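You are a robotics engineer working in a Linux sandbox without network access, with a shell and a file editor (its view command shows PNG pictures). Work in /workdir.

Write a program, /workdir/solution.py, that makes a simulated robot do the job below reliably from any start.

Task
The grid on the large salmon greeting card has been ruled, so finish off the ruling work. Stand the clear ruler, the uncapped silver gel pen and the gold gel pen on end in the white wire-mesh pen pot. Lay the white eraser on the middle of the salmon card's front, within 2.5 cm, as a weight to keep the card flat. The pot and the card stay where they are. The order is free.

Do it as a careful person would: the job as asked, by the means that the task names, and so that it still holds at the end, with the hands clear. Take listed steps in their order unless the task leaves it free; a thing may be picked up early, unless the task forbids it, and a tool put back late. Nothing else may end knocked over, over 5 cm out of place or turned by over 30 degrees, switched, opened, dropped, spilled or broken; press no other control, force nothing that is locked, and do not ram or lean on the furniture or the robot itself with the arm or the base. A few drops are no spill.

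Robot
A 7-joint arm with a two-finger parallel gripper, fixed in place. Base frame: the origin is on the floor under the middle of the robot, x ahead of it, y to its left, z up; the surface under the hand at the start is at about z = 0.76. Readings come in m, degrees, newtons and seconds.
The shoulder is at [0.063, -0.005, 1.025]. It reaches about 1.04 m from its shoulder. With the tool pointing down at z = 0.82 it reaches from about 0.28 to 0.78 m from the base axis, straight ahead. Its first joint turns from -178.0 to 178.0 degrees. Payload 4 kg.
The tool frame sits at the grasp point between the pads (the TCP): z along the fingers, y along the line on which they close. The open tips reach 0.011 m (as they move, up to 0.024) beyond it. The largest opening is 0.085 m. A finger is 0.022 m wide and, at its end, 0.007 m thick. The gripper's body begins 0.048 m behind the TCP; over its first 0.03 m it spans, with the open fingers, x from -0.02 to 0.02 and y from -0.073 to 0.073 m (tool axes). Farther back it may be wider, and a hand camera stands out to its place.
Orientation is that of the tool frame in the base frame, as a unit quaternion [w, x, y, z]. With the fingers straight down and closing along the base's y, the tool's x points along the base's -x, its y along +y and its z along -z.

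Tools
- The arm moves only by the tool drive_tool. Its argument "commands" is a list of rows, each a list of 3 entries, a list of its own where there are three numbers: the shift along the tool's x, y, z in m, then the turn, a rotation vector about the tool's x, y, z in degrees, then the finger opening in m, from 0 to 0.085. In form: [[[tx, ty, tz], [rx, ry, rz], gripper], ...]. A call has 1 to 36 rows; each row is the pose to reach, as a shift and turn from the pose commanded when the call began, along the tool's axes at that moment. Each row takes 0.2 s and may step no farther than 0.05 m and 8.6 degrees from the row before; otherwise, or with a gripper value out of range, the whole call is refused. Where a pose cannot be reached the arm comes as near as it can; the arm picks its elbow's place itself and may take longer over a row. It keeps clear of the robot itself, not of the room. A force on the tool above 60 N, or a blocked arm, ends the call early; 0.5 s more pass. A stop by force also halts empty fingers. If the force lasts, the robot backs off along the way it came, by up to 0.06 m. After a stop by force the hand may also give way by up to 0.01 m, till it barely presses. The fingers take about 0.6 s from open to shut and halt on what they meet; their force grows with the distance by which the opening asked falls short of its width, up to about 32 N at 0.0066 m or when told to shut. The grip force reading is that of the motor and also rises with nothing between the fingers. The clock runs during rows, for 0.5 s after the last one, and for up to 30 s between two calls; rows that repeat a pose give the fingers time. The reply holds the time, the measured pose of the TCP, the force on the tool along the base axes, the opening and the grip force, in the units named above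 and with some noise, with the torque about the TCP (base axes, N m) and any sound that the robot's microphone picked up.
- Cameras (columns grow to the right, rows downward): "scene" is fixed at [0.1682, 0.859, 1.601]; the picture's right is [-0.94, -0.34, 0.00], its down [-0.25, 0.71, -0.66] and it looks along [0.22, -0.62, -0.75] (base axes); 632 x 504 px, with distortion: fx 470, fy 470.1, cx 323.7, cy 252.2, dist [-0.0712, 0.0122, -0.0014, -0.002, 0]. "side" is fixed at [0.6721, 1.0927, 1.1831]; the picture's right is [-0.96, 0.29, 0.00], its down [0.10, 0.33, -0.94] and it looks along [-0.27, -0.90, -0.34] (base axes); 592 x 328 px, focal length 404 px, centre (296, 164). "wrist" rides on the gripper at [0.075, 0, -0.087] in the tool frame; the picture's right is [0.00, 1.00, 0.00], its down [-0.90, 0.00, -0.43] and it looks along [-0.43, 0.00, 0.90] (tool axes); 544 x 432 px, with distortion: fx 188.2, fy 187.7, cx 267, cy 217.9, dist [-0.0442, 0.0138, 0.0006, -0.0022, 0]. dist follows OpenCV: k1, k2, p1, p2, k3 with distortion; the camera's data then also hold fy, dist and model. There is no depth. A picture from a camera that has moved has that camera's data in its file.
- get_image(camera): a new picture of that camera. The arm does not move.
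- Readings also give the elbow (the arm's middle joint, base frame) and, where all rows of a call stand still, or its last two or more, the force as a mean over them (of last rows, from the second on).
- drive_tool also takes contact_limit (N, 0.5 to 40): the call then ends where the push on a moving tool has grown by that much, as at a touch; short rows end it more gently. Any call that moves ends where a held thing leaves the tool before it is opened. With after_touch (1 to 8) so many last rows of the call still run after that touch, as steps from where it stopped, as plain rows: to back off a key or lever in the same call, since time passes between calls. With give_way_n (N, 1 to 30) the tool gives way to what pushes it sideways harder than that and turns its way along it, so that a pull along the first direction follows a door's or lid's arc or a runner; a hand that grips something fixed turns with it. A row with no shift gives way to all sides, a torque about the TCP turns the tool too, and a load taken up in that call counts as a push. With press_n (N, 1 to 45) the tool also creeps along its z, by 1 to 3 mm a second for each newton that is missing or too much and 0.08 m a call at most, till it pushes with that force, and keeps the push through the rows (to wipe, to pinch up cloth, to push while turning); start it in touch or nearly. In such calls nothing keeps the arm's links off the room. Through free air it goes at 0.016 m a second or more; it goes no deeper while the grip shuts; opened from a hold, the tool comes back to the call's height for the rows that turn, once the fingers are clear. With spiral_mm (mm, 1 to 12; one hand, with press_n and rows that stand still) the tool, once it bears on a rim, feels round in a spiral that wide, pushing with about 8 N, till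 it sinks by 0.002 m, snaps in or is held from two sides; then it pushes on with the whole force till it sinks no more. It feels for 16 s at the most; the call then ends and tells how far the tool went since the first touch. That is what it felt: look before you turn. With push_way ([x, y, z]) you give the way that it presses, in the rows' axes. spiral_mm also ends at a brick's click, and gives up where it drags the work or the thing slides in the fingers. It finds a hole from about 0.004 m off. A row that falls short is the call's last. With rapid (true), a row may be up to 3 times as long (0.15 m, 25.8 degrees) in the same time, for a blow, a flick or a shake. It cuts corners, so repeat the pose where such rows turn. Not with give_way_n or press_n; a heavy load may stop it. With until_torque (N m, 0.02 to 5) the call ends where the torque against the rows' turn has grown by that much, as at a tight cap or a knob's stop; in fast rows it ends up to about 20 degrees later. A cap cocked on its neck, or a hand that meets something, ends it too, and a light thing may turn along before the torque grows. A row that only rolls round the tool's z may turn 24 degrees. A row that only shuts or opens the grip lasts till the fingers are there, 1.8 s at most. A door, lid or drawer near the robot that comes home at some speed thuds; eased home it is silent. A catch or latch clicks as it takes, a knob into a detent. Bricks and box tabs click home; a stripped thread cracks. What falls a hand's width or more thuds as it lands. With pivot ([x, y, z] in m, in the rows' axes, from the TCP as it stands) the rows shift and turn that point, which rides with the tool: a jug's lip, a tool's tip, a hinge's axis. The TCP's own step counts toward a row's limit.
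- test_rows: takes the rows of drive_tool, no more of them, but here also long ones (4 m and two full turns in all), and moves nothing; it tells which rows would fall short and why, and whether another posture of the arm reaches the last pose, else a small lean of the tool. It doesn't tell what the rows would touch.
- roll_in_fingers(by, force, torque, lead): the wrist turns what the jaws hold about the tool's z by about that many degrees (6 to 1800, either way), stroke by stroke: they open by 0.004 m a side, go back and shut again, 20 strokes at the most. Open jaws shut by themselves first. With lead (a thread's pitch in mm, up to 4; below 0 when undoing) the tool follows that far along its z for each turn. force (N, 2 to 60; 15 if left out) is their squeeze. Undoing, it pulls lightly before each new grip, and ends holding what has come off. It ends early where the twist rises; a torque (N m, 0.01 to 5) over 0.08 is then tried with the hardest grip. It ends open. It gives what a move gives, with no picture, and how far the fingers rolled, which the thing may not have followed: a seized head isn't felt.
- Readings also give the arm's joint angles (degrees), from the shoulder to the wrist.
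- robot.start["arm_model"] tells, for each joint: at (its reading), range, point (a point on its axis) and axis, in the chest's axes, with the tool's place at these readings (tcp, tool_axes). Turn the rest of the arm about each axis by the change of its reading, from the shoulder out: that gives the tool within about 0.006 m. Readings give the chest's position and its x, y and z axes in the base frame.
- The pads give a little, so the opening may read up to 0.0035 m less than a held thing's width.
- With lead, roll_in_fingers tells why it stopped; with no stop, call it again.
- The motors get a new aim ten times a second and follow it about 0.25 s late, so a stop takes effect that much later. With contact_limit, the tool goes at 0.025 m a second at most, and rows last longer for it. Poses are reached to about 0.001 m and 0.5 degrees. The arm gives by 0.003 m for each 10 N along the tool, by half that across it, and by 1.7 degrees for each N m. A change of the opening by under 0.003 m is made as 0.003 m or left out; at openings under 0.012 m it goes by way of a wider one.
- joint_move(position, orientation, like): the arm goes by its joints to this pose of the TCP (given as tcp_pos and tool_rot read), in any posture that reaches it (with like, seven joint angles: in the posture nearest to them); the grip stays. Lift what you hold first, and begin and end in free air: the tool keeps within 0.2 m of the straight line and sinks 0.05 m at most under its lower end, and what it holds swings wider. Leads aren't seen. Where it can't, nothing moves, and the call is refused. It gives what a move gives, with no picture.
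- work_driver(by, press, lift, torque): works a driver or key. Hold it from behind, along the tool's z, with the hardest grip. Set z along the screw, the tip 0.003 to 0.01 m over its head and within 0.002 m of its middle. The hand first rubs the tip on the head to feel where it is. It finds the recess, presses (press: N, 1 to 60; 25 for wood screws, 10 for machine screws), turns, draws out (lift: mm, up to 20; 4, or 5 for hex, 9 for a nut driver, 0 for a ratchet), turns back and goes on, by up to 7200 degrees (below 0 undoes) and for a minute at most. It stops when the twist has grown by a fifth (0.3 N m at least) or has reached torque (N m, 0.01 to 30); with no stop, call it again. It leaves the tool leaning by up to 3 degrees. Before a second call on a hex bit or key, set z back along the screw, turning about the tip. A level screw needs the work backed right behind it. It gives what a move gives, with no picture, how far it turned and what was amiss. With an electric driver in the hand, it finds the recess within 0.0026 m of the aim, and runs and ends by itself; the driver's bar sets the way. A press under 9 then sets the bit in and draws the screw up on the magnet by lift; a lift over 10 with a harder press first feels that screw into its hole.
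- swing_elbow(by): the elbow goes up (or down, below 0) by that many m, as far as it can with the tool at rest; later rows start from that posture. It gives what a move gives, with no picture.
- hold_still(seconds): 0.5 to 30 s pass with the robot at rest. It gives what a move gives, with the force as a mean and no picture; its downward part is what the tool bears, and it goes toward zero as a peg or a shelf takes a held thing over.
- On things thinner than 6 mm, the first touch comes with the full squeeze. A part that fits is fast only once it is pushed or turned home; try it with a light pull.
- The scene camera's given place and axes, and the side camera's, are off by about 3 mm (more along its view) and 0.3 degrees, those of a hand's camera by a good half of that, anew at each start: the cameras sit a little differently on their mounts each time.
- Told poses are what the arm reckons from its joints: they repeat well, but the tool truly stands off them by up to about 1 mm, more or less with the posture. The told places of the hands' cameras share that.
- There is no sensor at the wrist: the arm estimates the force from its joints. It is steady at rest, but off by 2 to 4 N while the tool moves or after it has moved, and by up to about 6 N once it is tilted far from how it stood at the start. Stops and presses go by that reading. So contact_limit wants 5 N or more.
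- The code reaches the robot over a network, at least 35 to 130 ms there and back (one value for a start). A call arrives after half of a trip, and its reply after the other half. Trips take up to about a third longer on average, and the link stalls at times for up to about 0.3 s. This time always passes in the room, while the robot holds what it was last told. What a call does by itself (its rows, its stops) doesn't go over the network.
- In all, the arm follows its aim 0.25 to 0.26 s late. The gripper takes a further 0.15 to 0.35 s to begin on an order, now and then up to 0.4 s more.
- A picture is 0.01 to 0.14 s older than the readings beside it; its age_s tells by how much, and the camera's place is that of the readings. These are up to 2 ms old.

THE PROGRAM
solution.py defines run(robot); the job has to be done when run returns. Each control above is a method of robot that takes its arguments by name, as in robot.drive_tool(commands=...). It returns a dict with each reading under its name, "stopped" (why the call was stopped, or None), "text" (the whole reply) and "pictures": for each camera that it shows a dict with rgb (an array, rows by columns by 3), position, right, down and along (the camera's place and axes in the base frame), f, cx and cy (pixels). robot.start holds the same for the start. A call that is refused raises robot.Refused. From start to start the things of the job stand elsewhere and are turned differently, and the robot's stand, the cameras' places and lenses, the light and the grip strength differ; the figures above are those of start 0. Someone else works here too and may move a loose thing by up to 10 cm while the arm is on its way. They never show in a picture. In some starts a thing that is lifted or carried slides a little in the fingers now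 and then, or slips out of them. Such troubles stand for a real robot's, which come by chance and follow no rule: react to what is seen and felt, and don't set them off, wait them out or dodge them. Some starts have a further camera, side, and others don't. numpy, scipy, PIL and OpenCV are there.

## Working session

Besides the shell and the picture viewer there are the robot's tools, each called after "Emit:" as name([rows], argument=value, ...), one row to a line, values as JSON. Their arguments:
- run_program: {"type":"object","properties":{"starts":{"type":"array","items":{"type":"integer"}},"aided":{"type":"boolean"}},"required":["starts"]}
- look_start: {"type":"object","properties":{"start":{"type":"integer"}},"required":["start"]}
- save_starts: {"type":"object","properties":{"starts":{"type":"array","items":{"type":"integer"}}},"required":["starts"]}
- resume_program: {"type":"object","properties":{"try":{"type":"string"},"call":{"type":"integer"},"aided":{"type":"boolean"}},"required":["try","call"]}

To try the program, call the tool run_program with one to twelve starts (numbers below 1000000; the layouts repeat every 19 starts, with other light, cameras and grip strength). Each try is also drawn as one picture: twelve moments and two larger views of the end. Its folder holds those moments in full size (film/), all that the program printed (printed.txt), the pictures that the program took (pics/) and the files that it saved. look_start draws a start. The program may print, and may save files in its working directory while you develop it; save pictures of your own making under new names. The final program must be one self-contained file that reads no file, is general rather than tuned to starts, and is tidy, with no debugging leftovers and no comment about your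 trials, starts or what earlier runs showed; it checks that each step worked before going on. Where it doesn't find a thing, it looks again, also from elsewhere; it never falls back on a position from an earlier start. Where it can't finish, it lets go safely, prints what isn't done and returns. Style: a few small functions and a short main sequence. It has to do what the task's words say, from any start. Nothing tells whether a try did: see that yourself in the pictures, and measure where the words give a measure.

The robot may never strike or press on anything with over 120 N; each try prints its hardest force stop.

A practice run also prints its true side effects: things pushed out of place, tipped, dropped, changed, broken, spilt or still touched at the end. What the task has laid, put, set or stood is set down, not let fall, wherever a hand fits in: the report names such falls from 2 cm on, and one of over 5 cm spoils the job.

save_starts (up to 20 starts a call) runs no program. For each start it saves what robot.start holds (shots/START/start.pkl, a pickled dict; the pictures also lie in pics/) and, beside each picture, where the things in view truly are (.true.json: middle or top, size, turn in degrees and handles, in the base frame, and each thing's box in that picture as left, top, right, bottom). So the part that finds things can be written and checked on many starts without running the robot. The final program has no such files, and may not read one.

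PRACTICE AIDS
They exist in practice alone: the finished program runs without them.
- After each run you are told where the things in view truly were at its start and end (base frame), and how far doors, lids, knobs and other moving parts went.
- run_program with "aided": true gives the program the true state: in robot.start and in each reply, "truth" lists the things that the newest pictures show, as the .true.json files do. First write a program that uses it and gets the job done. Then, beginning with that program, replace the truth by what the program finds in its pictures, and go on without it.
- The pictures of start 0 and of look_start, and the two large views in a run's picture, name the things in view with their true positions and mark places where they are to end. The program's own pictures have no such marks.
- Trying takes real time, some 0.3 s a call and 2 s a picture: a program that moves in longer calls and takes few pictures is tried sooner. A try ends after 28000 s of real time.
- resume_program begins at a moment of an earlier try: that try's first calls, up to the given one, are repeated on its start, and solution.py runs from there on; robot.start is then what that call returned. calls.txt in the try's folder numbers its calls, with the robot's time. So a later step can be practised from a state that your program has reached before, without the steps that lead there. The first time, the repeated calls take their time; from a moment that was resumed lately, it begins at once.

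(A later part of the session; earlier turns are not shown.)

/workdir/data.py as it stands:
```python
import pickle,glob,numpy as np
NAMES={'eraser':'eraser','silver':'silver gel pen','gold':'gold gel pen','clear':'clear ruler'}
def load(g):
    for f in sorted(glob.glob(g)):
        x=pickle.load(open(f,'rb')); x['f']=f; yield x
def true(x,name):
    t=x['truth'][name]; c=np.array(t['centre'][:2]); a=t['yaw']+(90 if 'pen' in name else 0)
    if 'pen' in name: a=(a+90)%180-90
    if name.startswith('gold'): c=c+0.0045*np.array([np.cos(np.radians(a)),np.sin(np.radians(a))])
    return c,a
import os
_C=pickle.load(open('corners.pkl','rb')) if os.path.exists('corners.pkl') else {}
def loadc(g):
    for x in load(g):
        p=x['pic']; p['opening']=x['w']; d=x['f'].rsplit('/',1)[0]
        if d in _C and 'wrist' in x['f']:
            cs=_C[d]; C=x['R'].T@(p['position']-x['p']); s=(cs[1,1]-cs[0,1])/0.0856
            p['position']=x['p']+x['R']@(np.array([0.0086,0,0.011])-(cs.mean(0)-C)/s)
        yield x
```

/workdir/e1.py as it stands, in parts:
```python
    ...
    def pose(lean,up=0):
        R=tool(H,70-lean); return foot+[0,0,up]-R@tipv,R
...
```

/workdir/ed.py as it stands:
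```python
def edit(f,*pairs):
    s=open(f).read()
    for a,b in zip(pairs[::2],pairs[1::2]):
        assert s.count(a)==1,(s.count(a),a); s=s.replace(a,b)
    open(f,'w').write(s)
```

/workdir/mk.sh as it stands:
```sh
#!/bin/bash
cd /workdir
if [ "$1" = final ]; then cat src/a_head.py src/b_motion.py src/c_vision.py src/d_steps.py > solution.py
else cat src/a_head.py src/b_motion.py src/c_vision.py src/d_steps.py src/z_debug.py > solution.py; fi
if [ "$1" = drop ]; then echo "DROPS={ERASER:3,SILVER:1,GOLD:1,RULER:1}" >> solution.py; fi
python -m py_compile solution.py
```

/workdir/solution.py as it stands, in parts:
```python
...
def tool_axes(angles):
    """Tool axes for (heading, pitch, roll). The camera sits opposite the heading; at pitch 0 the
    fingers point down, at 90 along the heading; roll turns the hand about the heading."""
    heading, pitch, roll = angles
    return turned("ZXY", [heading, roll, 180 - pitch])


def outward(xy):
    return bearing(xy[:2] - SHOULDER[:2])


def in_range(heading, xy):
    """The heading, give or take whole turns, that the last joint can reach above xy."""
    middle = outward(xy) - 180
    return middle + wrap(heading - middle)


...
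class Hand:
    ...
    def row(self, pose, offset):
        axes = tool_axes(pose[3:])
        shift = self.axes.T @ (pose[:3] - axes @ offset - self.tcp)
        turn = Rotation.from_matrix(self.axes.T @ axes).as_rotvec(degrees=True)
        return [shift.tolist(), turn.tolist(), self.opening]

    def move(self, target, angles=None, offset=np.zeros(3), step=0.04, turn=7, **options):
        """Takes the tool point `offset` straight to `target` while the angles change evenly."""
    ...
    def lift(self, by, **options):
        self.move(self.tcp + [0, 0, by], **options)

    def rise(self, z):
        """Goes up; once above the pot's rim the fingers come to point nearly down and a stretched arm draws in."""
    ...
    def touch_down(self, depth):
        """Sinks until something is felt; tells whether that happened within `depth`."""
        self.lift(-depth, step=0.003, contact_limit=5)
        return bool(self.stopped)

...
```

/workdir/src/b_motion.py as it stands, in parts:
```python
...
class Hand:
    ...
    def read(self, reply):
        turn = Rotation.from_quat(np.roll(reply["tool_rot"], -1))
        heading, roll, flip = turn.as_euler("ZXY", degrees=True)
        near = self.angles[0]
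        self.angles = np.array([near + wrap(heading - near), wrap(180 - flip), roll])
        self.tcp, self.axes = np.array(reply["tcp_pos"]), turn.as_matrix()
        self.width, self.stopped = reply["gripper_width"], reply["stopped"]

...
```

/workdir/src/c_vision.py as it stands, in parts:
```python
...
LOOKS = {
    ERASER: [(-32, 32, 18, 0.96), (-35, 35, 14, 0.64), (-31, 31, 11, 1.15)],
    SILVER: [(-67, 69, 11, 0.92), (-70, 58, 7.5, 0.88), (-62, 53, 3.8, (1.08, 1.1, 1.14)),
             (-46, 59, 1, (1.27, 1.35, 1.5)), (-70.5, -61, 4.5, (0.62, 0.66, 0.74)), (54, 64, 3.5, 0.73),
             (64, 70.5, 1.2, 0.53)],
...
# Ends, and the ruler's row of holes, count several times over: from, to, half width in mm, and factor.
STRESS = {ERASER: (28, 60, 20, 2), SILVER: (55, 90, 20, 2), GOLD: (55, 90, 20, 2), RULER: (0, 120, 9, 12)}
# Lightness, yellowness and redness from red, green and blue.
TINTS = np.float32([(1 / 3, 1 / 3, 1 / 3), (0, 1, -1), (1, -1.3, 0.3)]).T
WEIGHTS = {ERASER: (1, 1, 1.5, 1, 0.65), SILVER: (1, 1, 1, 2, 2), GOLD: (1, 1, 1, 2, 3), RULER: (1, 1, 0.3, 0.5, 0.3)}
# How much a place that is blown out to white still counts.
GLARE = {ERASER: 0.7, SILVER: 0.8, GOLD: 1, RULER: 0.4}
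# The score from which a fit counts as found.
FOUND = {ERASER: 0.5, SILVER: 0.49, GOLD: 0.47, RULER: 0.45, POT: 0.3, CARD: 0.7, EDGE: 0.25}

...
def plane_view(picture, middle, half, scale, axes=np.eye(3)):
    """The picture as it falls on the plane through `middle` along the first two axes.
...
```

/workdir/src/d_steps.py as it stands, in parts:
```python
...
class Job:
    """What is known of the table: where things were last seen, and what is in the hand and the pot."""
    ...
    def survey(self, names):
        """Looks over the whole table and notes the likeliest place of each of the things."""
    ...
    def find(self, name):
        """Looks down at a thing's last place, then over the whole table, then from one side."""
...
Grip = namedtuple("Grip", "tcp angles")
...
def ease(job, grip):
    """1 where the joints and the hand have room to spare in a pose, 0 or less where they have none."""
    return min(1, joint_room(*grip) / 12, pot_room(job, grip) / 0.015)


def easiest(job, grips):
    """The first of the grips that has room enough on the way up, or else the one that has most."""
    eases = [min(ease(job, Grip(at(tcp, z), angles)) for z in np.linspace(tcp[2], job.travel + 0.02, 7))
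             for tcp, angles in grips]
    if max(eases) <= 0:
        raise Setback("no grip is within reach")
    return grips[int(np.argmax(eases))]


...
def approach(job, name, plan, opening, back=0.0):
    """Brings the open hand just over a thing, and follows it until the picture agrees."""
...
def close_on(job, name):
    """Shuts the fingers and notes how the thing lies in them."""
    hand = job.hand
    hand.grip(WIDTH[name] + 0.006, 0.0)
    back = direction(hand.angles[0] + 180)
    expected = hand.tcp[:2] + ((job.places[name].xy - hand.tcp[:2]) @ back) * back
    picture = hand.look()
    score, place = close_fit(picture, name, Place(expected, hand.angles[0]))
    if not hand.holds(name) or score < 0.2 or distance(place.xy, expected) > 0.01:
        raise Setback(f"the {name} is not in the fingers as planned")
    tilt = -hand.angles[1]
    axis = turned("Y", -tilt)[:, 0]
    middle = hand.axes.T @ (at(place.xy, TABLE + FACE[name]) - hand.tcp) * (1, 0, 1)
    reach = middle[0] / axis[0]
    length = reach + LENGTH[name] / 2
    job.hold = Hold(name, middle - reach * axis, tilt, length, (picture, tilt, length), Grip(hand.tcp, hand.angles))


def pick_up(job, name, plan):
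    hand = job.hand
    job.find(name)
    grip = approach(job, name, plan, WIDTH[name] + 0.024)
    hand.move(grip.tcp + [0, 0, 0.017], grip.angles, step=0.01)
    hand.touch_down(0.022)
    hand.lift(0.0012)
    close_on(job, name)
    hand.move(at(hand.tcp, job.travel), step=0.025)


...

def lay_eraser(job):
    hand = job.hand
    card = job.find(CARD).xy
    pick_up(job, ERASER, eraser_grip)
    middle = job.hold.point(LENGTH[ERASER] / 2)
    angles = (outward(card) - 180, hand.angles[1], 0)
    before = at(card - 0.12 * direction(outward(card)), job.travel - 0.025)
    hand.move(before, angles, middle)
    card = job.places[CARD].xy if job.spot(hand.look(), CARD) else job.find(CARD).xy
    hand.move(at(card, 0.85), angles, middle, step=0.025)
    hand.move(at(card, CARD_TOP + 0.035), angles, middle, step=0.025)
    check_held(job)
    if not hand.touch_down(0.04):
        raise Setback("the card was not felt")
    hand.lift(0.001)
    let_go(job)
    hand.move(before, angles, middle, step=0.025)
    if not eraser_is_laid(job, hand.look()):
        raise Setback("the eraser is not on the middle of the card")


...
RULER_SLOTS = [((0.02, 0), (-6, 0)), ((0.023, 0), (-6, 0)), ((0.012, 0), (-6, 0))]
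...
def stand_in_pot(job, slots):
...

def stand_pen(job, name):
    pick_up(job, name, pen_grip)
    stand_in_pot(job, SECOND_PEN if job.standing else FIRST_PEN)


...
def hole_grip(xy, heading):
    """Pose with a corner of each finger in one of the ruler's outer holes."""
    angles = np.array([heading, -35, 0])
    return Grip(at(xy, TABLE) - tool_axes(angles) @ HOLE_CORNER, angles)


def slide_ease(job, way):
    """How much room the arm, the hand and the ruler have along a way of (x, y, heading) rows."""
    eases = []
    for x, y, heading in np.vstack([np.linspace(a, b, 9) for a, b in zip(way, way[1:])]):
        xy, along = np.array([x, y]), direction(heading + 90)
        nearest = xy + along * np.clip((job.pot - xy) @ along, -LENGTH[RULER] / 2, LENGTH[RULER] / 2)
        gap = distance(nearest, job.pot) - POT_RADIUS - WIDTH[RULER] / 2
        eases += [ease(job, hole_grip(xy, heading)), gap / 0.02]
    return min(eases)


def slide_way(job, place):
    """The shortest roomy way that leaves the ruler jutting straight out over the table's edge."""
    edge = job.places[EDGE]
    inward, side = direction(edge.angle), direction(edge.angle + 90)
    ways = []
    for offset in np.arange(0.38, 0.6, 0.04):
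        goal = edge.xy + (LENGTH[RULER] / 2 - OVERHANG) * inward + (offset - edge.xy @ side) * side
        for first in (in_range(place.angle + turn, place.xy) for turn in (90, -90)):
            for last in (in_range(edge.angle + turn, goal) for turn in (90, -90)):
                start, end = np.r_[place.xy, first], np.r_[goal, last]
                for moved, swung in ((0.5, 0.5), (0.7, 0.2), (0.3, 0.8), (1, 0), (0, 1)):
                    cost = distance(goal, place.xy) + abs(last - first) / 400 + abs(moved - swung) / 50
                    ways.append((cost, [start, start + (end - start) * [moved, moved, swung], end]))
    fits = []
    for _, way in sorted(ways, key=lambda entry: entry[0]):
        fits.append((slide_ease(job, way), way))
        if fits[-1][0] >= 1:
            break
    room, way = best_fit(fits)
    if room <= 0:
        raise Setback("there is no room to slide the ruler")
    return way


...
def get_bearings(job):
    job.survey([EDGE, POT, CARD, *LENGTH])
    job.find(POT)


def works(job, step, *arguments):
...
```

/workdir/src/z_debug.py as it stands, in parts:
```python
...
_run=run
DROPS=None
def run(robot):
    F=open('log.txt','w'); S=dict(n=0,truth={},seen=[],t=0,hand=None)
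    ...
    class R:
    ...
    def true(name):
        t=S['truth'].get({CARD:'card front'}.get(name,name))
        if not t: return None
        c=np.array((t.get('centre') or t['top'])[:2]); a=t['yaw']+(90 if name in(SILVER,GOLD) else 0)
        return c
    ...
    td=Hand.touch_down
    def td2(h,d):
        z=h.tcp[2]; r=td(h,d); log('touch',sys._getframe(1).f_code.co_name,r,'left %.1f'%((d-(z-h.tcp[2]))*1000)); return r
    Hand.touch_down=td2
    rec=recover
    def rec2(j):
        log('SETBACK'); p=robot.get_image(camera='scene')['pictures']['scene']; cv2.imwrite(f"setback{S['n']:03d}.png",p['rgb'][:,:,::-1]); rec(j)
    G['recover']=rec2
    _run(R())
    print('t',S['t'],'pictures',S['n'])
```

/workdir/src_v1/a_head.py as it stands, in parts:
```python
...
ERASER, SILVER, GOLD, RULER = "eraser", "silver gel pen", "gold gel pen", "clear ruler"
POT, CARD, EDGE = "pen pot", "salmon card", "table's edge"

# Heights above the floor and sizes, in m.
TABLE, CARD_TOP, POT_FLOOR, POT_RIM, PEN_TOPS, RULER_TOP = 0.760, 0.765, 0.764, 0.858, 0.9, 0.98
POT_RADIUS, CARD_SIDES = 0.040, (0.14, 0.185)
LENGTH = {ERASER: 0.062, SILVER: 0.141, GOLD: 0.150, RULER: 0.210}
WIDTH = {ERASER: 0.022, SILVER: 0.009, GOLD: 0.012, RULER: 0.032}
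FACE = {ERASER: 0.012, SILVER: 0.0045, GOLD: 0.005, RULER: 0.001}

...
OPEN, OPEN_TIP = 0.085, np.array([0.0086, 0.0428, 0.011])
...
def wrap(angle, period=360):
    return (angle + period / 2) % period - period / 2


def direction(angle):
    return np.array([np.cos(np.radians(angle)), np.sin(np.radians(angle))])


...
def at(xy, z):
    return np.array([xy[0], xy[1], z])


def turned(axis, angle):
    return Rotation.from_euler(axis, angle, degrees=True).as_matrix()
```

```bash
cd /workdir && grep -h DROP runs/024_start*/log.txt; grep -n -B6 -A1 SETBACK runs/024_start31/log.txt | tail -60 | cut -c1-190; grep -h "fit.*eraser" runs/024_start22/log.txt | head -30
```

```text
DROP silver gel pen ['stand_pen', 'pick_up', 'move'] [0.4297, 0.2815, 0.9593]
DROP gold gel pen ['stand_in_pot', 'seat', 'move'] [0.3729, 0.0557, 1.0472]
DROP clear ruler ['stand_ruler', 'stand_in_pot', 'move'] [0.3173, 0.2947, 1.0047]
DROP eraser ['works', 'lay_eraser', 'move'] [0.6013, 0.1997, 0.9447]
DROP eraser ['lay_eraser', 'pick_up', 'move'] [0.5763, 0.227, 0.9552]
DROP silver gel pen ['stand_pen', 'stand_in_pot', 'move'] [0.4577, 0.035, 0.985]
DROP clear ruler ['works', 'stand_ruler', 'move'] [0.1523, 0.5388, 1.0042]
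DROP silver gel pen ['stand_pen', 'pick_up', 'move'] [0.4807, 0.2303, 0.9836]
DROP gold gel pen ['stand_in_pot', 'seat', 'move'] [0.3876, 0.0397, 1.0548]
DROP clear ruler ['stand_in_pot', 'seat', 'move'] [0.4106, 0.0079, 1.095]
DROP eraser ['lay_eraser', 'pick_up', 'move'] [0.4554, 0.5712, 0.9037]
DROP eraser ['lay_eraser', 'pick_up', 'move'] [0.4545, 0.5696, 0.9311]
DROP eraser ['works', 'lay_eraser', 'move'] [0.5722, 0.403, 0.9485]
DROP silver gel pen ['stand_pen', 'stand_in_pot', 'move'] [0.4117, 0.2411, 0.9842]
DROP gold gel pen ['stand_pen', 'pick_up', 'move'] [0.4912, 0.4497, 0.9208]
DROP clear ruler ['stand_ruler', 'stand_in_pot', 'move'] [0.2722, 0.4144, 1.0033]
DROP silver gel pen ['stand_in_pot', 'seat', 'move'] [0.2233, 0.2335, 1.0397]
DROP gold gel pen ['stand_pen', 'stand_in_pot', 'move'] [0.3268, 0.2332, 0.9881]
DROP clear ruler ['works', 'stand_ruler', 'move'] [0.1543, 0.4994, 0.9806]
DROP eraser ['lay_eraser', 'pick_up', 'move'] [0.4953, 0.4709, 0.9511]
DROP gold gel pen ['stand_in_pot', 'seat', 'move'] [0.5417, 0.2963, 1.0426]
DROP clear ruler ['stand_ruler', 'stand_in_pot', 'move'] [0.5495, 0.318, 1.0037]
140-fit 39 silver gel pen reach 0.12 0.45 [0.312 0.342] 353 err [133. 255.]
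141:SETBACK
142-      drive_tool 3 256.0 [0.4791, 0.1832, 1.0198] [9.2, 27.8, 1.4, 80.1, -23.4, 83.9, 120.1] [-1.5, 1.0, -0.3] 0.0851 0.0  
--
151-fit 43 silver gel pen reach 0.3 0.44 [0.297 0.37 ] 173 err [119. 283.]
152-fit 44 silver gel pen reach 0.3 0.46 [0.312 0.342] 353 err [134. 255.]
153-      joint_move 0 293.8 [0.4326, 0.2532, 1.0199] [17.9, 26.7, -1.3, 81.8, -22.2, 82.5, 119.5] [0.0, 2.6, 1.0] 0.0851 0.0  
154-fit 45 silver gel pen reach 0.12 0.44 [0.298 0.344] 179 err [120. 257.]
155-      joint_move 0 298.1 [0.4788, 0.1843, 1.02] [9.6, 27.7, 1.7, 80.2, -23.5, 83.7, 120.0] [-1.1, 2.3, 0.7] 0.0851 0.0  
156-fit 46 silver gel pen reach 0.12 0.46 [0.311 0.342] 353 err [133. 255.]
157:SETBACK
158-      drive_tool 3 302.4 [0.4785, 0.1846, 1.0201] [9.6, 27.8, 1.7, 80.1, -23.5, 83.8, 120.0] [-1.0, 1.2, 0.7] 0.0851 0.1  
--
168-touch pick_up True left 4.9
169-      drive_tool 1 321.1 [0.4431, 0.4491, 0.7858] [43.7, 58.9, -3.1, 60.4, -6.3, 69.2, 137.1] [-0.1, 1.9, -0.3] 0.0365 0.0  
170-      drive_tool 6 323.8 [0.4431, 0.4493, 0.7862] [43.7, 59.0, -3.2, 60.3, -6.1, 69.4, 137.5] [-0.6, 2.4, 0.0] 0.0141 21.4  
171-close_on 49 gold gel pen 0.60 [0.386 0.449] 0 moved [0. 0.] err [ 6. -1.]
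172-      drive_tool 9 326.9 [0.4428, 0.4492, 0.9874] [43.9, 49.4, -3.4, 42.3, -6.0, 96.5, 133.8] [-0.2, 2.1, -0.5] 0.0141 21.5  
173-DROP gold gel pen ['stand_pen', 'stand_in_pot', 'move'] [0.3268, 0.2332, 0.9881]
174:SETBACK
175-      drive_tool 3 332.7 [0.3268, 0.2334, 0.9881] [34.7, 11.8, 4.6, 105.9, -13.7, 66.2, 111.0] [1.0, 3.1, -1.7] 0.0148 0.1  
--
252-fit 68 clear ruler reach 0.12 0.75 [0.229 0.499] 0 err [2. 1.]
253-      drive_tool 8 511.5 [0.1537, 0.4992, 0.7699] [98.5, 47.4, 11.5, 95.9, 18.8, 39.0, -105.4] [-0.6, 1.8, 1.3] 0.0502 0.0  
254-      drive_tool 6 513.9 [0.1537, 0.4992, 0.77] [98.5, 47.3, 11.5, 95.9, 18.8, 39.0, -105.4] [-0.6, 1.9, 1.6] 0.0323 22.0  
255-close_on 69 clear ruler 0.70 [0.229  0.4993] -180 moved [0. 0.] err [2. 1.]
256-      drive_tool 2 515.4 [0.1536, 0.4985, 0.7851] [98.4, 45.6, 11.3, 95.7, 18.7, 40.8, -104.7] [-0.5, 1.9, 1.4] 0.0323 22.1  
257-DROP clear ruler ['works', 'stand_ruler', 'move'] [0.1543, 0.4994, 0.9806]
258:SETBACK
259-      drive_tool 3 521.2 [0.1543, 0.4991, 0.9802] [97.3, 29.5, 9.8, 83.1, 16.4, 67.9, -95.3] [0.4, 2.5, 1.1] 0.0148 0.0  
--
261-      drive_tool 3 524.5 [0.1545, 0.499, 1.0202] [89.4, 27.7, 6.7, 75.8, 7.3, 75.9, -85.4] [-0.1, 2.3, 0.6] 0.0847 0.1  
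262-      joint_move 0 535.1 [0.3684, 0.4443, 1.0198] [40.9, 38.1, -2.1, 62.1, -22.3, 88.2, 111.0] [-0.8, 0.0, -0.7] 0.0847 0.1  
263-fit 70 clear ruler reach 0.12 0.70 [0.22  0.497] 169 err [-1. -2.]
264-      drive_tool 3 541.4 [0.3688, 0.445, 1.0201] [40.9, 38.2, -2.0, 61.8, -22.3, 88.3, 111.0] [-0.1, 0.4, -0.3] 0.0638 0.1  
265-      drive_tool 19 547.0 [0.2971, 0.4858, 0.9833] [96.3, 23.8, 27.6, 98.7, 16.8, 40.6, -58.5] [-1.3, 3.2, 0.1] 0.0638 0.0  
266-      drive_tool 19 551.2 [0.2426, 0.5169, 0.9527] [84.1, 63.5, 23.0, 27.9, 0.6, 117.2, -139.7] [0.8, 2.0, 0.3] 0.0638 0.0  
267:SETBACK
268-      drive_tool 3 552.9 [0.2426, 0.5169, 0.9528] [84.2, 63.5, 23.0, 27.9, 0.6, 117.2, -139.8] [0.8, 2.1, 0.3] 0.0787 0.1  
--
277-fit 72 clear ruler reach 0.12 0.71 [0.222 0.499] 169 err [ 1. -0.]
278-      drive_tool 3 582.3 [0.214, 0.4652, 0.8798] [40.2, 28.2, -34.8, 127.4, -53.6, -9.8, 69.2] [-1.3, 2.5, 0.3] 0.0638 0.0  
279-      drive_tool 4 584.6 [0.213, 0.4656, 0.9446] [95.4, 25.4, 35.5, 98.9, -22.3, 51.7, 29.4] [0.6, 1.1, -0.3] 0.0638 0.0  
280-      drive_tool 15 589.0 [0.2211, 0.4975, 0.9443] [101.5, 36.5, 28.1, 82.3, 7.0, 64.4, -91.6] [-1.2, 1.5, 0.5] 0.0638 0.1  
281-      drive_tool 15 592.4 [0.2265, 0.522, 0.9461] [81.9, 63.2, 12.8, 27.6, 4.3, 117.2, -149.1] [0.1, 1.8, 0.1] 0.0638 0.1  
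282-      drive_tool 6 594.0 [0.2273, 0.5276, 0.8579] [76.0, 73.7, 1.0, 20.9, 6.3, 117.6, -166.9] [1.4, 0.2, 0.6] 0.0638 0.0  
283:SETBACK
284-      drive_tool 3 595.6 [0.2273, 0.5277, 0.8582] [76.0, 73.7, 1.0, 20.9, 6.3, 117.6, -166.8] [0.9, 0.6, 1.0] 0.0787 0.0  
285-      drive_tool 1 596.4 [0.227, 0.527, 0.8686] [77.1, 72.2, 7.4, 22.1, 1.2, 117.4, -165.5] [-0.3, 0.5, 0.1] 0.0787 0.0  
286:SETBACK
287-      drive_tool 3 598.0 [0.2272, 0.527, 0.8687] [77.1, 72.2, 7.3, 22.1, 1.3, 117.4, -165.5] [-0.3, 0.5, -0.1] 0.0847 0.0  
--
296-find_close 74 clear ruler 0.70 [0.222 0.499] 169 moved [2. 2.] err [ 1. -0.]
297-fit 74 clear ruler reach 0.12 0.70 [0.222 0.499] 169 err [ 1. -0.]
298-      drive_tool 3 629.8 [0.2147, 0.4665, 0.8799] [39.1, 28.9, -36.6, 127.4, -54.3, -11.2, 70.0] [-2.7, 2.0, -1.1] 0.0638 0.1  
299-      drive_tool 4 632.2 [0.2149, 0.4665, 0.9447] [95.1, 25.8, 35.3, 98.3, -22.0, 52.2, 29.1] [-2.5, 2.2, 0.0] 0.0638 0.1  
300-      drive_tool 15 636.9 [0.2211, 0.4982, 0.9449] [101.6, 36.3, 28.3, 82.5, 6.9, 64.0, -91.6] [-1.3, 1.8, 0.6] 0.0638 0.0  
301-      drive_tool 15 640.4 [0.227, 0.5199, 0.9438] [82.2, 63.4, 15.5, 28.0, 2.1, 117.2, -148.5] [0.0, 1.2, 1.1] 0.0638 0.2  
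302:SETBACK
303-      drive_tool 3 642.2 [0.2271, 0.5201, 0.9442] [82.3, 63.5, 15.6, 27.7, 2.1, 117.4, -148.5] [0.8, 0.6, 0.9] 0.0787 0.0  
fit 1 eraser reach 0.3 0.35 [0.329 0.099] 117 err [ -93. -361.]
fit 2 eraser reach 0.3 0.59 [0.421 0.458] 90 err [-1. -2.]
fit 3 eraser reach 0.3 0.62 [0.421 0.458] 90 err [-1. -2.]
fit 4 eraser reach 0.3 0.59 [0.421 0.458] 90 err [-1. -2.]
fit 7 eraser reach 0.12 0.61 [0.422 0.458] 90 err [ 0. -2.]
fit 8 eraser reach 0.12 0.69 [0.422 0.46 ] 90 err [0. 0.]
fit 11 eraser reach 0.12 0.35 [0.537 0.471] 16 err [-48. 241.]
fit 12 eraser reach 0.3 0.54 [0.582 0.227] 25 err [-3. -3.]
fit 13 eraser reach 0.3 0.63 [0.584 0.228] 24 err [-1. -2.]
fit 14 eraser reach 0.3 0.33 [0.486 0.638] 93 err [-99. 408.]
fit 15 eraser reach 0.3 0.63 [0.584 0.229] 24 err [-1. -1.]
fit 16 eraser reach 0.12 0.61 [0.583 0.228] 24 err [-2. -2.]
fit 17 eraser reach 0.12 0.48 [0.586 0.23 ] 28 err [ 1. -0.]
fit 20 eraser reach 0.12 0.38 [0.573 0.25 ] 28 err [-3.  5.]
fit 21 eraser reach 0.3 0.35 [0.349 0.104] 101 err [-227. -141.]
fit 22 eraser reach 0.3 0.42 [0.576 0.245] 32 err [0. 0.]
fit 23 eraser reach 0.3 0.34 [0.498 0.465] 15 err [-78. 220.]
fit 24 eraser reach 0.3 0.40 [0.575 0.245] 34 err [-1.  0.]
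fit 25 eraser reach 0.12 0.36 [0.575 0.247] 36 err [-1.  2.]
fit 26 eraser reach 0.12 0.36 [0.573 0.252] 28 err [-3.  7.]
fit 28 eraser reach 0.12 0.38 [0.575 0.248] 33 err [-1.  3.]
fit 29 eraser reach 0.3 0.34 [0.349 0.104] 101 err [-227. -141.]
fit 30 eraser reach 0.3 0.42 [0.575 0.245] 32 err [-1.  0.]
fit 31 eraser reach 0.3 0.37 [0.486 0.639] 93 err [-90. 394.]
fit 32 eraser reach 0.3 0.40 [0.575 0.246] 34 err [-1.  1.]
fit 33 eraser reach 0.12 0.37 [0.575 0.247] 34 err [-1.  2.]
fit 34 eraser reach 0.12 0.38 [0.573 0.253] 22 err [-3.  8.]
fit 36 eraser reach 0.12 0.38 [0.575 0.248] 34 err [-1.  3.]
fit 37 eraser reach 0.3 0.34 [ 0.662 -0.117] 97 err [  86. -362.]
fit 38 eraser reach 0.3 0.42 [0.575 0.245] 33 err [-1.  0.]
```

View /workdir/runs/024_start22/film.png

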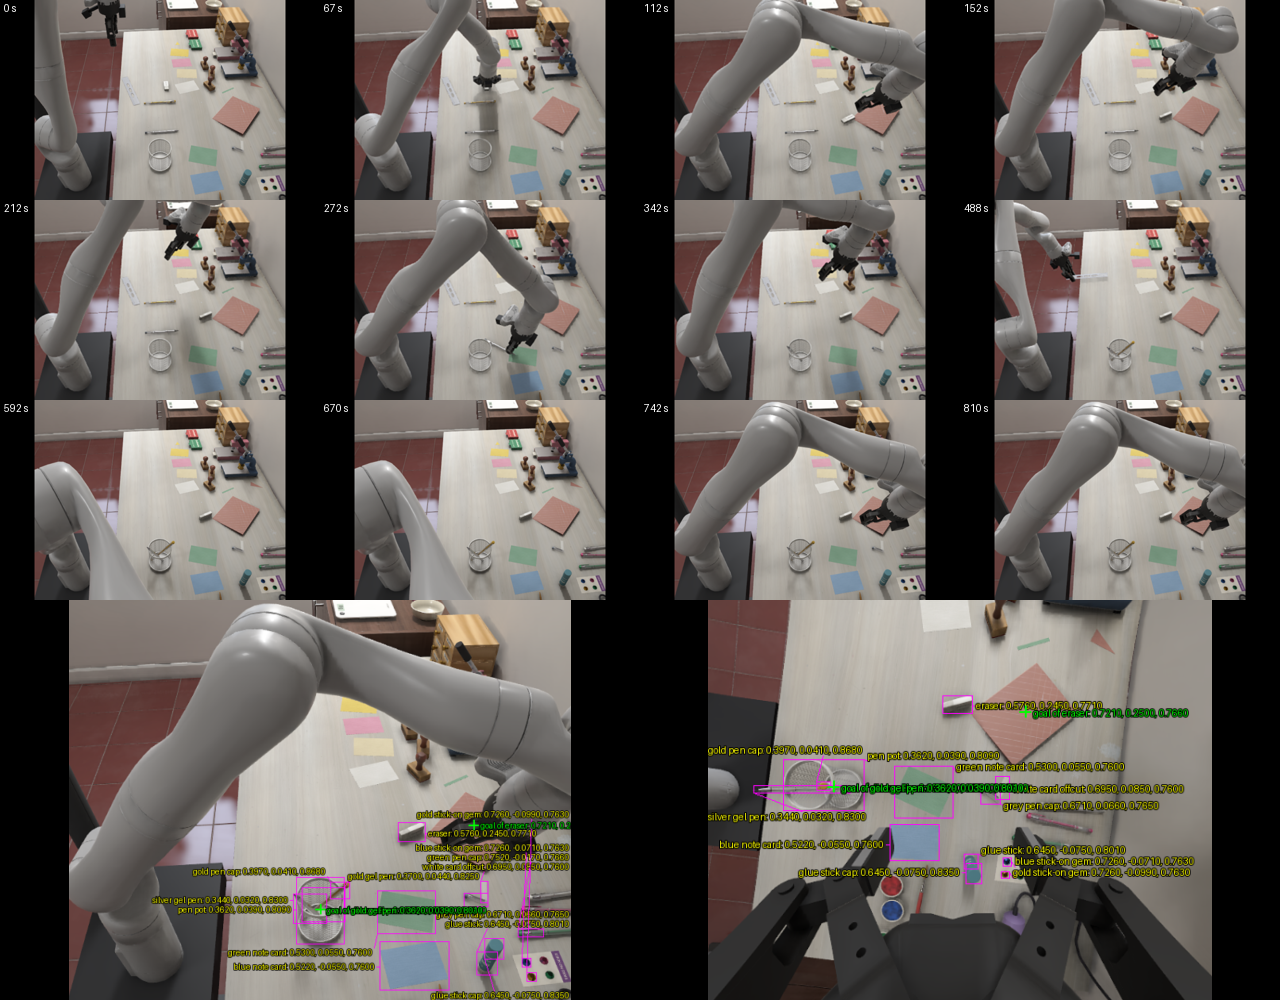

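```bash
cd /workdir && cat ev4.py && cat > t26.py <<'E'
import glob,pickle
exec(''.join(open(f'src/{f}.py').read() for f in('a_head','b_motion','c_vision')))
T=[]
for n in (22,24,25,26,28,16):
    d=pickle.load(open(glob.glob(f'runs/024_start22/p{n:03d}_*')[0],'rb')); t=d['truth'][ERASER]
    c,s=plane_view(d['pic'],at(t['centre'],TABLE+(0.022 if n>17 else 0.012)),(0.06,0.06),0.0005,turned('Z',t['yaw']))
    T.append(np.uint8(np.clip(np.exp(c)-8,0,255))); print(n,t['centre'],t['yaw'],d['pic']['position'].round(2))
cv2.imwrite('v/a.png',np.vstack([np.hstack(T[:3]),np.hstack(T[3:])])[:,:,::-1])
E
python t26.py
```

```text
"""offline: true / false scores and errors of thing fits.  usage: ev4.py NAME [glob] ; env G=gain"""
import sys,os,glob,pickle,numpy as np,cv2
from multiprocessing import Pool
cv2.setNumThreads(1)
src=''.join(open(f'src/{f}.py').read() for f in('a_head','b_motion','c_vision'))
exec(src); exec(os.environ.get('X',''))
from data import true
NAME={'e':ERASER,'s':SILVER,'g':GOLD,'r':RULER}
def edge_x(x):
    return 0.24 if x['truth']['card front']['top'][0]>0.75 else 0.19
def one(a):
    f,name=a; x=pickle.load(open(f,'rb')); p=x['pic']
    if name not in x['truth'] or 'card front' not in x['truth']: return
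    t=x['truth'][name]
    if name not in x['seen'] or t['centre'][2]>0.775: return
    c,ang=true(x,name)
    g=float(os.environ.get('G',0))
    cols,seen=plane_view(p,at(c,TABLE),(LENGTH[name]/2,0.01),0.002,turned('Z',ang))
    if seen.mean()<(0.5 if 'find_close' in f else 0.9) and 'close_on' not in f: return
    if g:
        cols,seen=plane_view(p,at(c,TABLE),(0.1,0.1),0.002); lvl=np.exp(np.median(cols[seen].mean(axis=1)))-8
        p=dict(p,rgb=np.uint8(np.clip(p['rgb']*(255*g/lvl),0,255)))
    kind='close_on' if 'close_on' in f else 'close' if 'find_close' in f else 'far'
    if kind=='far' and distance(p['position'][:2],c)>0.22: return
    if kind!='far' and distance(p['tcp'][:2],c)>0.08: return
    s,pl=close_fit(p,name,Place(c,ang))
    e=pl.xy-c; al=e@direction(ang)*1000; ac=e@direction(ang+90)*1000
    fs,fp=0,None
    if kind!='close_on' and int(f.split('/p')[1][:3])%int(os.environ.get('NF',1))==0:
        pot=np.array(x['truth']['pen pot']['centre'][:2]); ex=edge_x(x)
        def ok(q):
            d=q-c
            return (q[...,0]>ex)&(distance(q,pot)>0.04)&((abs(d@direction(ang))>LENGTH[name]*0.75+0.015)|(abs(d@direction(ang+90))>0.035))
        fs,fp=thing_fit(p,name,c,0.16,ok)
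    return f[5:-4],kind,s,al,ac,wrap(pl.angle-ang,360 if 'pen' in name else 180),fs,fp
if __name__=='__main__':
    np.set_printoptions(precision=3,suppress=True)
    for key in sys.argv[1]:
        name=NAME[key]; fs=[]
        for g in sys.argv[2:] or ['runs/01[56]_*','runs/02*']:
            for k in ('find-look_down','find_close','close_on'): fs+=sorted(glob.glob(f'{g}/p*{k}.pkl'))
        with Pool(2) as P: R=[r for r in P.map(one,[(f,name) for f in fs],8) if r]
        for kind in('far','close','close_on'):
            r=[q for q in R if q[1]==kind]
            if not r: continue
            s,al,ac,da,f=(np.array([q[i] for q in r]) for i in(2,3,4,5,6))
            print(f'{name:15s}{kind:9s}n={len(r):3d} score',np.percentile(s,[0,5,20,50]).round(2),'along',np.percentile(al,[0,5,50,95,100]).round(),'across',abs(ac).max().round(),'ang>4',(abs(da)>4).sum(),'false',np.percentile(f,[50,95,100]).round(2))
            if os.environ.get('V'):
                n=int(os.environ['V'])
                for q in sorted(r,key=lambda q:q[2])[:n]: print('    low',q[0],'%.2f %.0f %.0f false %.2f'%(q[2],q[3],q[4],q[6]))
                if kind!='close_on':
                  for q in sorted(r,key=lambda q:-q[6])[:n]: print('    false',q[0],'%.2f'%q[6],q[7])
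22 [0.576, 0.245, 0.771] -157.0 [0.53 0.19 1.13]
24 [0.576, 0.245, 0.771] -157.0 [0.58 0.16 1.13]
25 [0.576, 0.245, 0.771] -157.0 [0.59 0.12 1.13]
26 [0.576, 0.245, 0.771] -157.0 [0.6  0.04 1.13]
28 [0.576, 0.245, 0.771] -157.0 [0.59 0.12 1.13]
16 [0.585, 0.23, 0.767] -155.0 [0.59 0.1  1.13]
```

View /workdir/v/a.png

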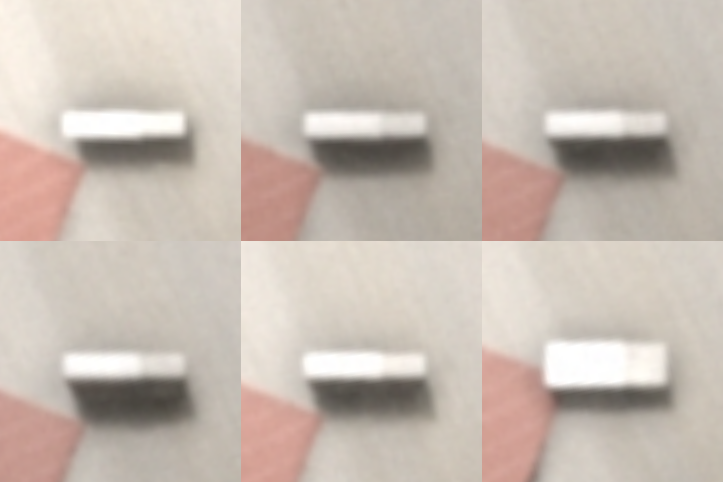

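```bash
cd /workdir && PYTHONPATH=. python - <<'E'
from ed import edit
edit('src/a_head.py',
'''POT, CARD, EDGE = "pen pot", "salmon card", "table's edge"
''','''POT, CARD, EDGE, TIPPED = "pen pot", "salmon card", "table's edge", "eraser on its narrow side"
''',
'LENGTH = {ERASER: 0.062, ','LENGTH = {ERASER: 0.062, TIPPED: 0.062, ',
'WIDTH = {ERASER: 0.022, ','WIDTH = {ERASER: 0.022, TIPPED: 0.012, ',
'FACE = {ERASER: 0.012, ','FACE = {ERASER: 0.012, TIPPED: 0.022, ')
edit('src/c_vision.py',
'''(-31, 31, 11, 1.15)],
''','''(-31, 31, 11, 1.15)],
    TIPPED: [(-36, 36, 18, 0.88), (-34, 34, 12, 0.72), (-31, 31, 6, 1.2)],
''',
'''STRESS = {ERASER: (28, 60, 20, 2), SILVER: (55, 90, 20, 2), GOLD: (55, 90, 20, 2), RULER: (0, 120, 9, 12)}
''','''STRESS = {ERASER: (28, 60, 20, 2), TIPPED: (28, 60, 20, 2), SILVER: (55, 90, 20, 2), GOLD: (55, 90, 20, 2),
          RULER: (0, 120, 9, 12)}
''',
'''WEIGHTS = {ERASER: (1, 1, 1.5, 1, 0.65), SILVER: (1, 1, 1, 2, 2), GOLD: (1, 1, 1, 2, 3), RULER: (1, 1, 0.3, 0.5, 0.3)}
''','''WEIGHTS = {ERASER: (1, 1, 1.5, 1, 0.65), TIPPED: (1, 1, 1.5, 1, 0.65), SILVER: (1, 1, 1, 2, 2),
           GOLD: (1, 1, 1, 2, 3), RULER: (1, 1, 0.3, 0.5, 0.3)}
''',
'GLARE = {ERASER: 0.7, ','GLARE = {ERASER: 0.7, TIPPED: 0.7, ',
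'FOUND = {ERASER: 0.5, ','FOUND = {ERASER: 0.5, TIPPED: 0.5, ')
edit('src/d_steps.py',
'''def easiest(job, grips):
    """The first of the grips that has room enough on the way up, or else the one that has most."""
    eases = [min(ease(job, Grip(at(tcp, z), angles)) for z in np.linspace(tcp[2], job.travel + 0.02, 7))
             for tcp, angles in grips]
''','''def ease_above(job, grip, top):
    """The least ease on the way straight up from a pose."""
    return min(ease(job, Grip(at(grip.tcp, z), grip.angles)) for z in np.linspace(grip.tcp[2], top, 7))


def easiest(job, grips):
    """The first of the grips that has room enough on the way up, or else the one that has most."""
    eases = [ease_above(job, grip, job.travel + 0.02) for grip in grips]
''',
'''    hand = job.hand
    job.find(name)
    grip = approach(job, name, plan, WIDTH[name] + 0.024)
''','''    hand = job.hand
    grip = approach(job, name, plan, WIDTH[name] + 0.024)
''',
'''def lay_eraser(job):
    hand = job.hand
    card = job.find(CARD).xy
    pick_up''','''def tip_back(job):
    """Pushes the eraser, if it has come to stand on its narrow side, over with one finger."""
    hand = job.hand
    job.places[TIPPED] = job.places[ERASER]
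    job.find(TIPPED)
    grip = approach(job, TIPPED, eraser_grip, 0.05)
    hand.move(grip.tcp + [0, 0, 0.01], grip.angles, step=0.005, contact_limit=5)
    hand.move(hand.tcp + 0.035 * hand.axes[:, 1], step=0.005, contact_limit=6)
    hand.lift(0.04, step=0.02)
    job.places[ERASER] = job.places[TIPPED]
    job.find(ERASER)


def lay_eraser(job):
    hand = job.hand
    card = job.find(CARD).xy
    if not works(job, Job.find, ERASER):
        tip_back(job)
    pick_up''',
'''def stand_pen(job, name):
''','''def stand_pen(job, name):
    job.find(name)
''',
'''    eases = []
    for x, y, heading in np.vstack''','''    eases = [ease_above(job, hole_grip(row[:2], row[2]), top) for row, top in ((way[0], job.travel), (way[-1], 0.88))]
    for x, y, heading in np.vstack''',
'''    for offset in np.arange(0.38, 0.6, 0.04):
''','''    for offset in np.arange(max(0.38, job.pot @ side + 0.09), 0.6, 0.04):
''',
'''    hand.move(at(hand.tcp, job.travel), step=0.025)
    stand_in_pot(job, RULER_SLOTS)''','''    hand.move(at(hand.tcp[:2] - 0.08 * direction(hand.angles[0]), job.travel), step=0.025)
    stand_in_pot(job, RULER_SLOTS)''',
'''    job.survey([EDGE, POT, CARD, *LENGTH])''','''    job.survey([EDGE, POT, CARD, ERASER, SILVER, GOLD, RULER])''')
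edit('src/z_debug.py',
'''    _run(R())
''','''    if EDGE_TEST:
        gb=get_bearings
        def gb2(j):
            gb(j); h=j.hand; p=j.find(ERASER); hd=in_range(min((p.angle+90,p.angle-90),key=lambda a:abs(wrap(a-180))),p.xy)
            def plan(j,n,p):
                an=np.array([hd+wrap(p.angle+90-hd,180),-45,0]); return Grip(at(p.xy-0.012*tool_axes(an)[:2,2],TABLE+0.024),an)
            g=approach(j,ERASER,plan,OPEN); h.move(g.tcp+[0,0,0.01],g.angles,step=0.01); h.touch_down(0.02); h.lift(0.001); h.grip(0.068,0.0)
            h.lift(0.15); xy=np.array([RNG.uniform(0.55,0.58),RNG.uniform(0.3,0.42)])
            h.move(at(xy,0.9),(outward(xy)-RNG.uniform(60,100),28,0)); h.lift(-0.08); h.touch_down(0.06); h.grip(0.08); h.lift(0.05,step=0.01); h.rise(0.95)
        G['get_bearings']=gb2
        def stop(*a): pass
        if EDGE_TEST==2: G['stand_pen']=G['stand_ruler']=stop
    _run(R())
''','DROPS=None\n','DROPS=None; EDGE_TEST=0\n',"{CARD:'card front'}","{CARD:'card front',TIPPED:ERASER}")
E
sed -i 's|^python -m py_compile|if [ "$1" = edge ]; then echo "EDGE_TEST=2" >> solution.py; fi\npython -m py_compile|' mk.sh
./mk.sh edge; time python t23.py 6 | head -4
```

```text
moved 114 none 0 tight 1 max time 0.8
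[]
dropped 114 none 7 tight 16 max time 0.7
[(7, 18, [0.42, 0.05], -70), (9, 33, [0.4, 0.46], -32), (17, 34, [0.47, 0.4], -47), (9, 12, [0.44, 0.43], -50), (18, 180, [0.26, 0.45], -204), (0, 10, [0.43, 0.13], -78), (9, 35, [0.44, 0.43], -27)]
real	0m46.893s
user	1m29.954s
sys	0m0.083s
```

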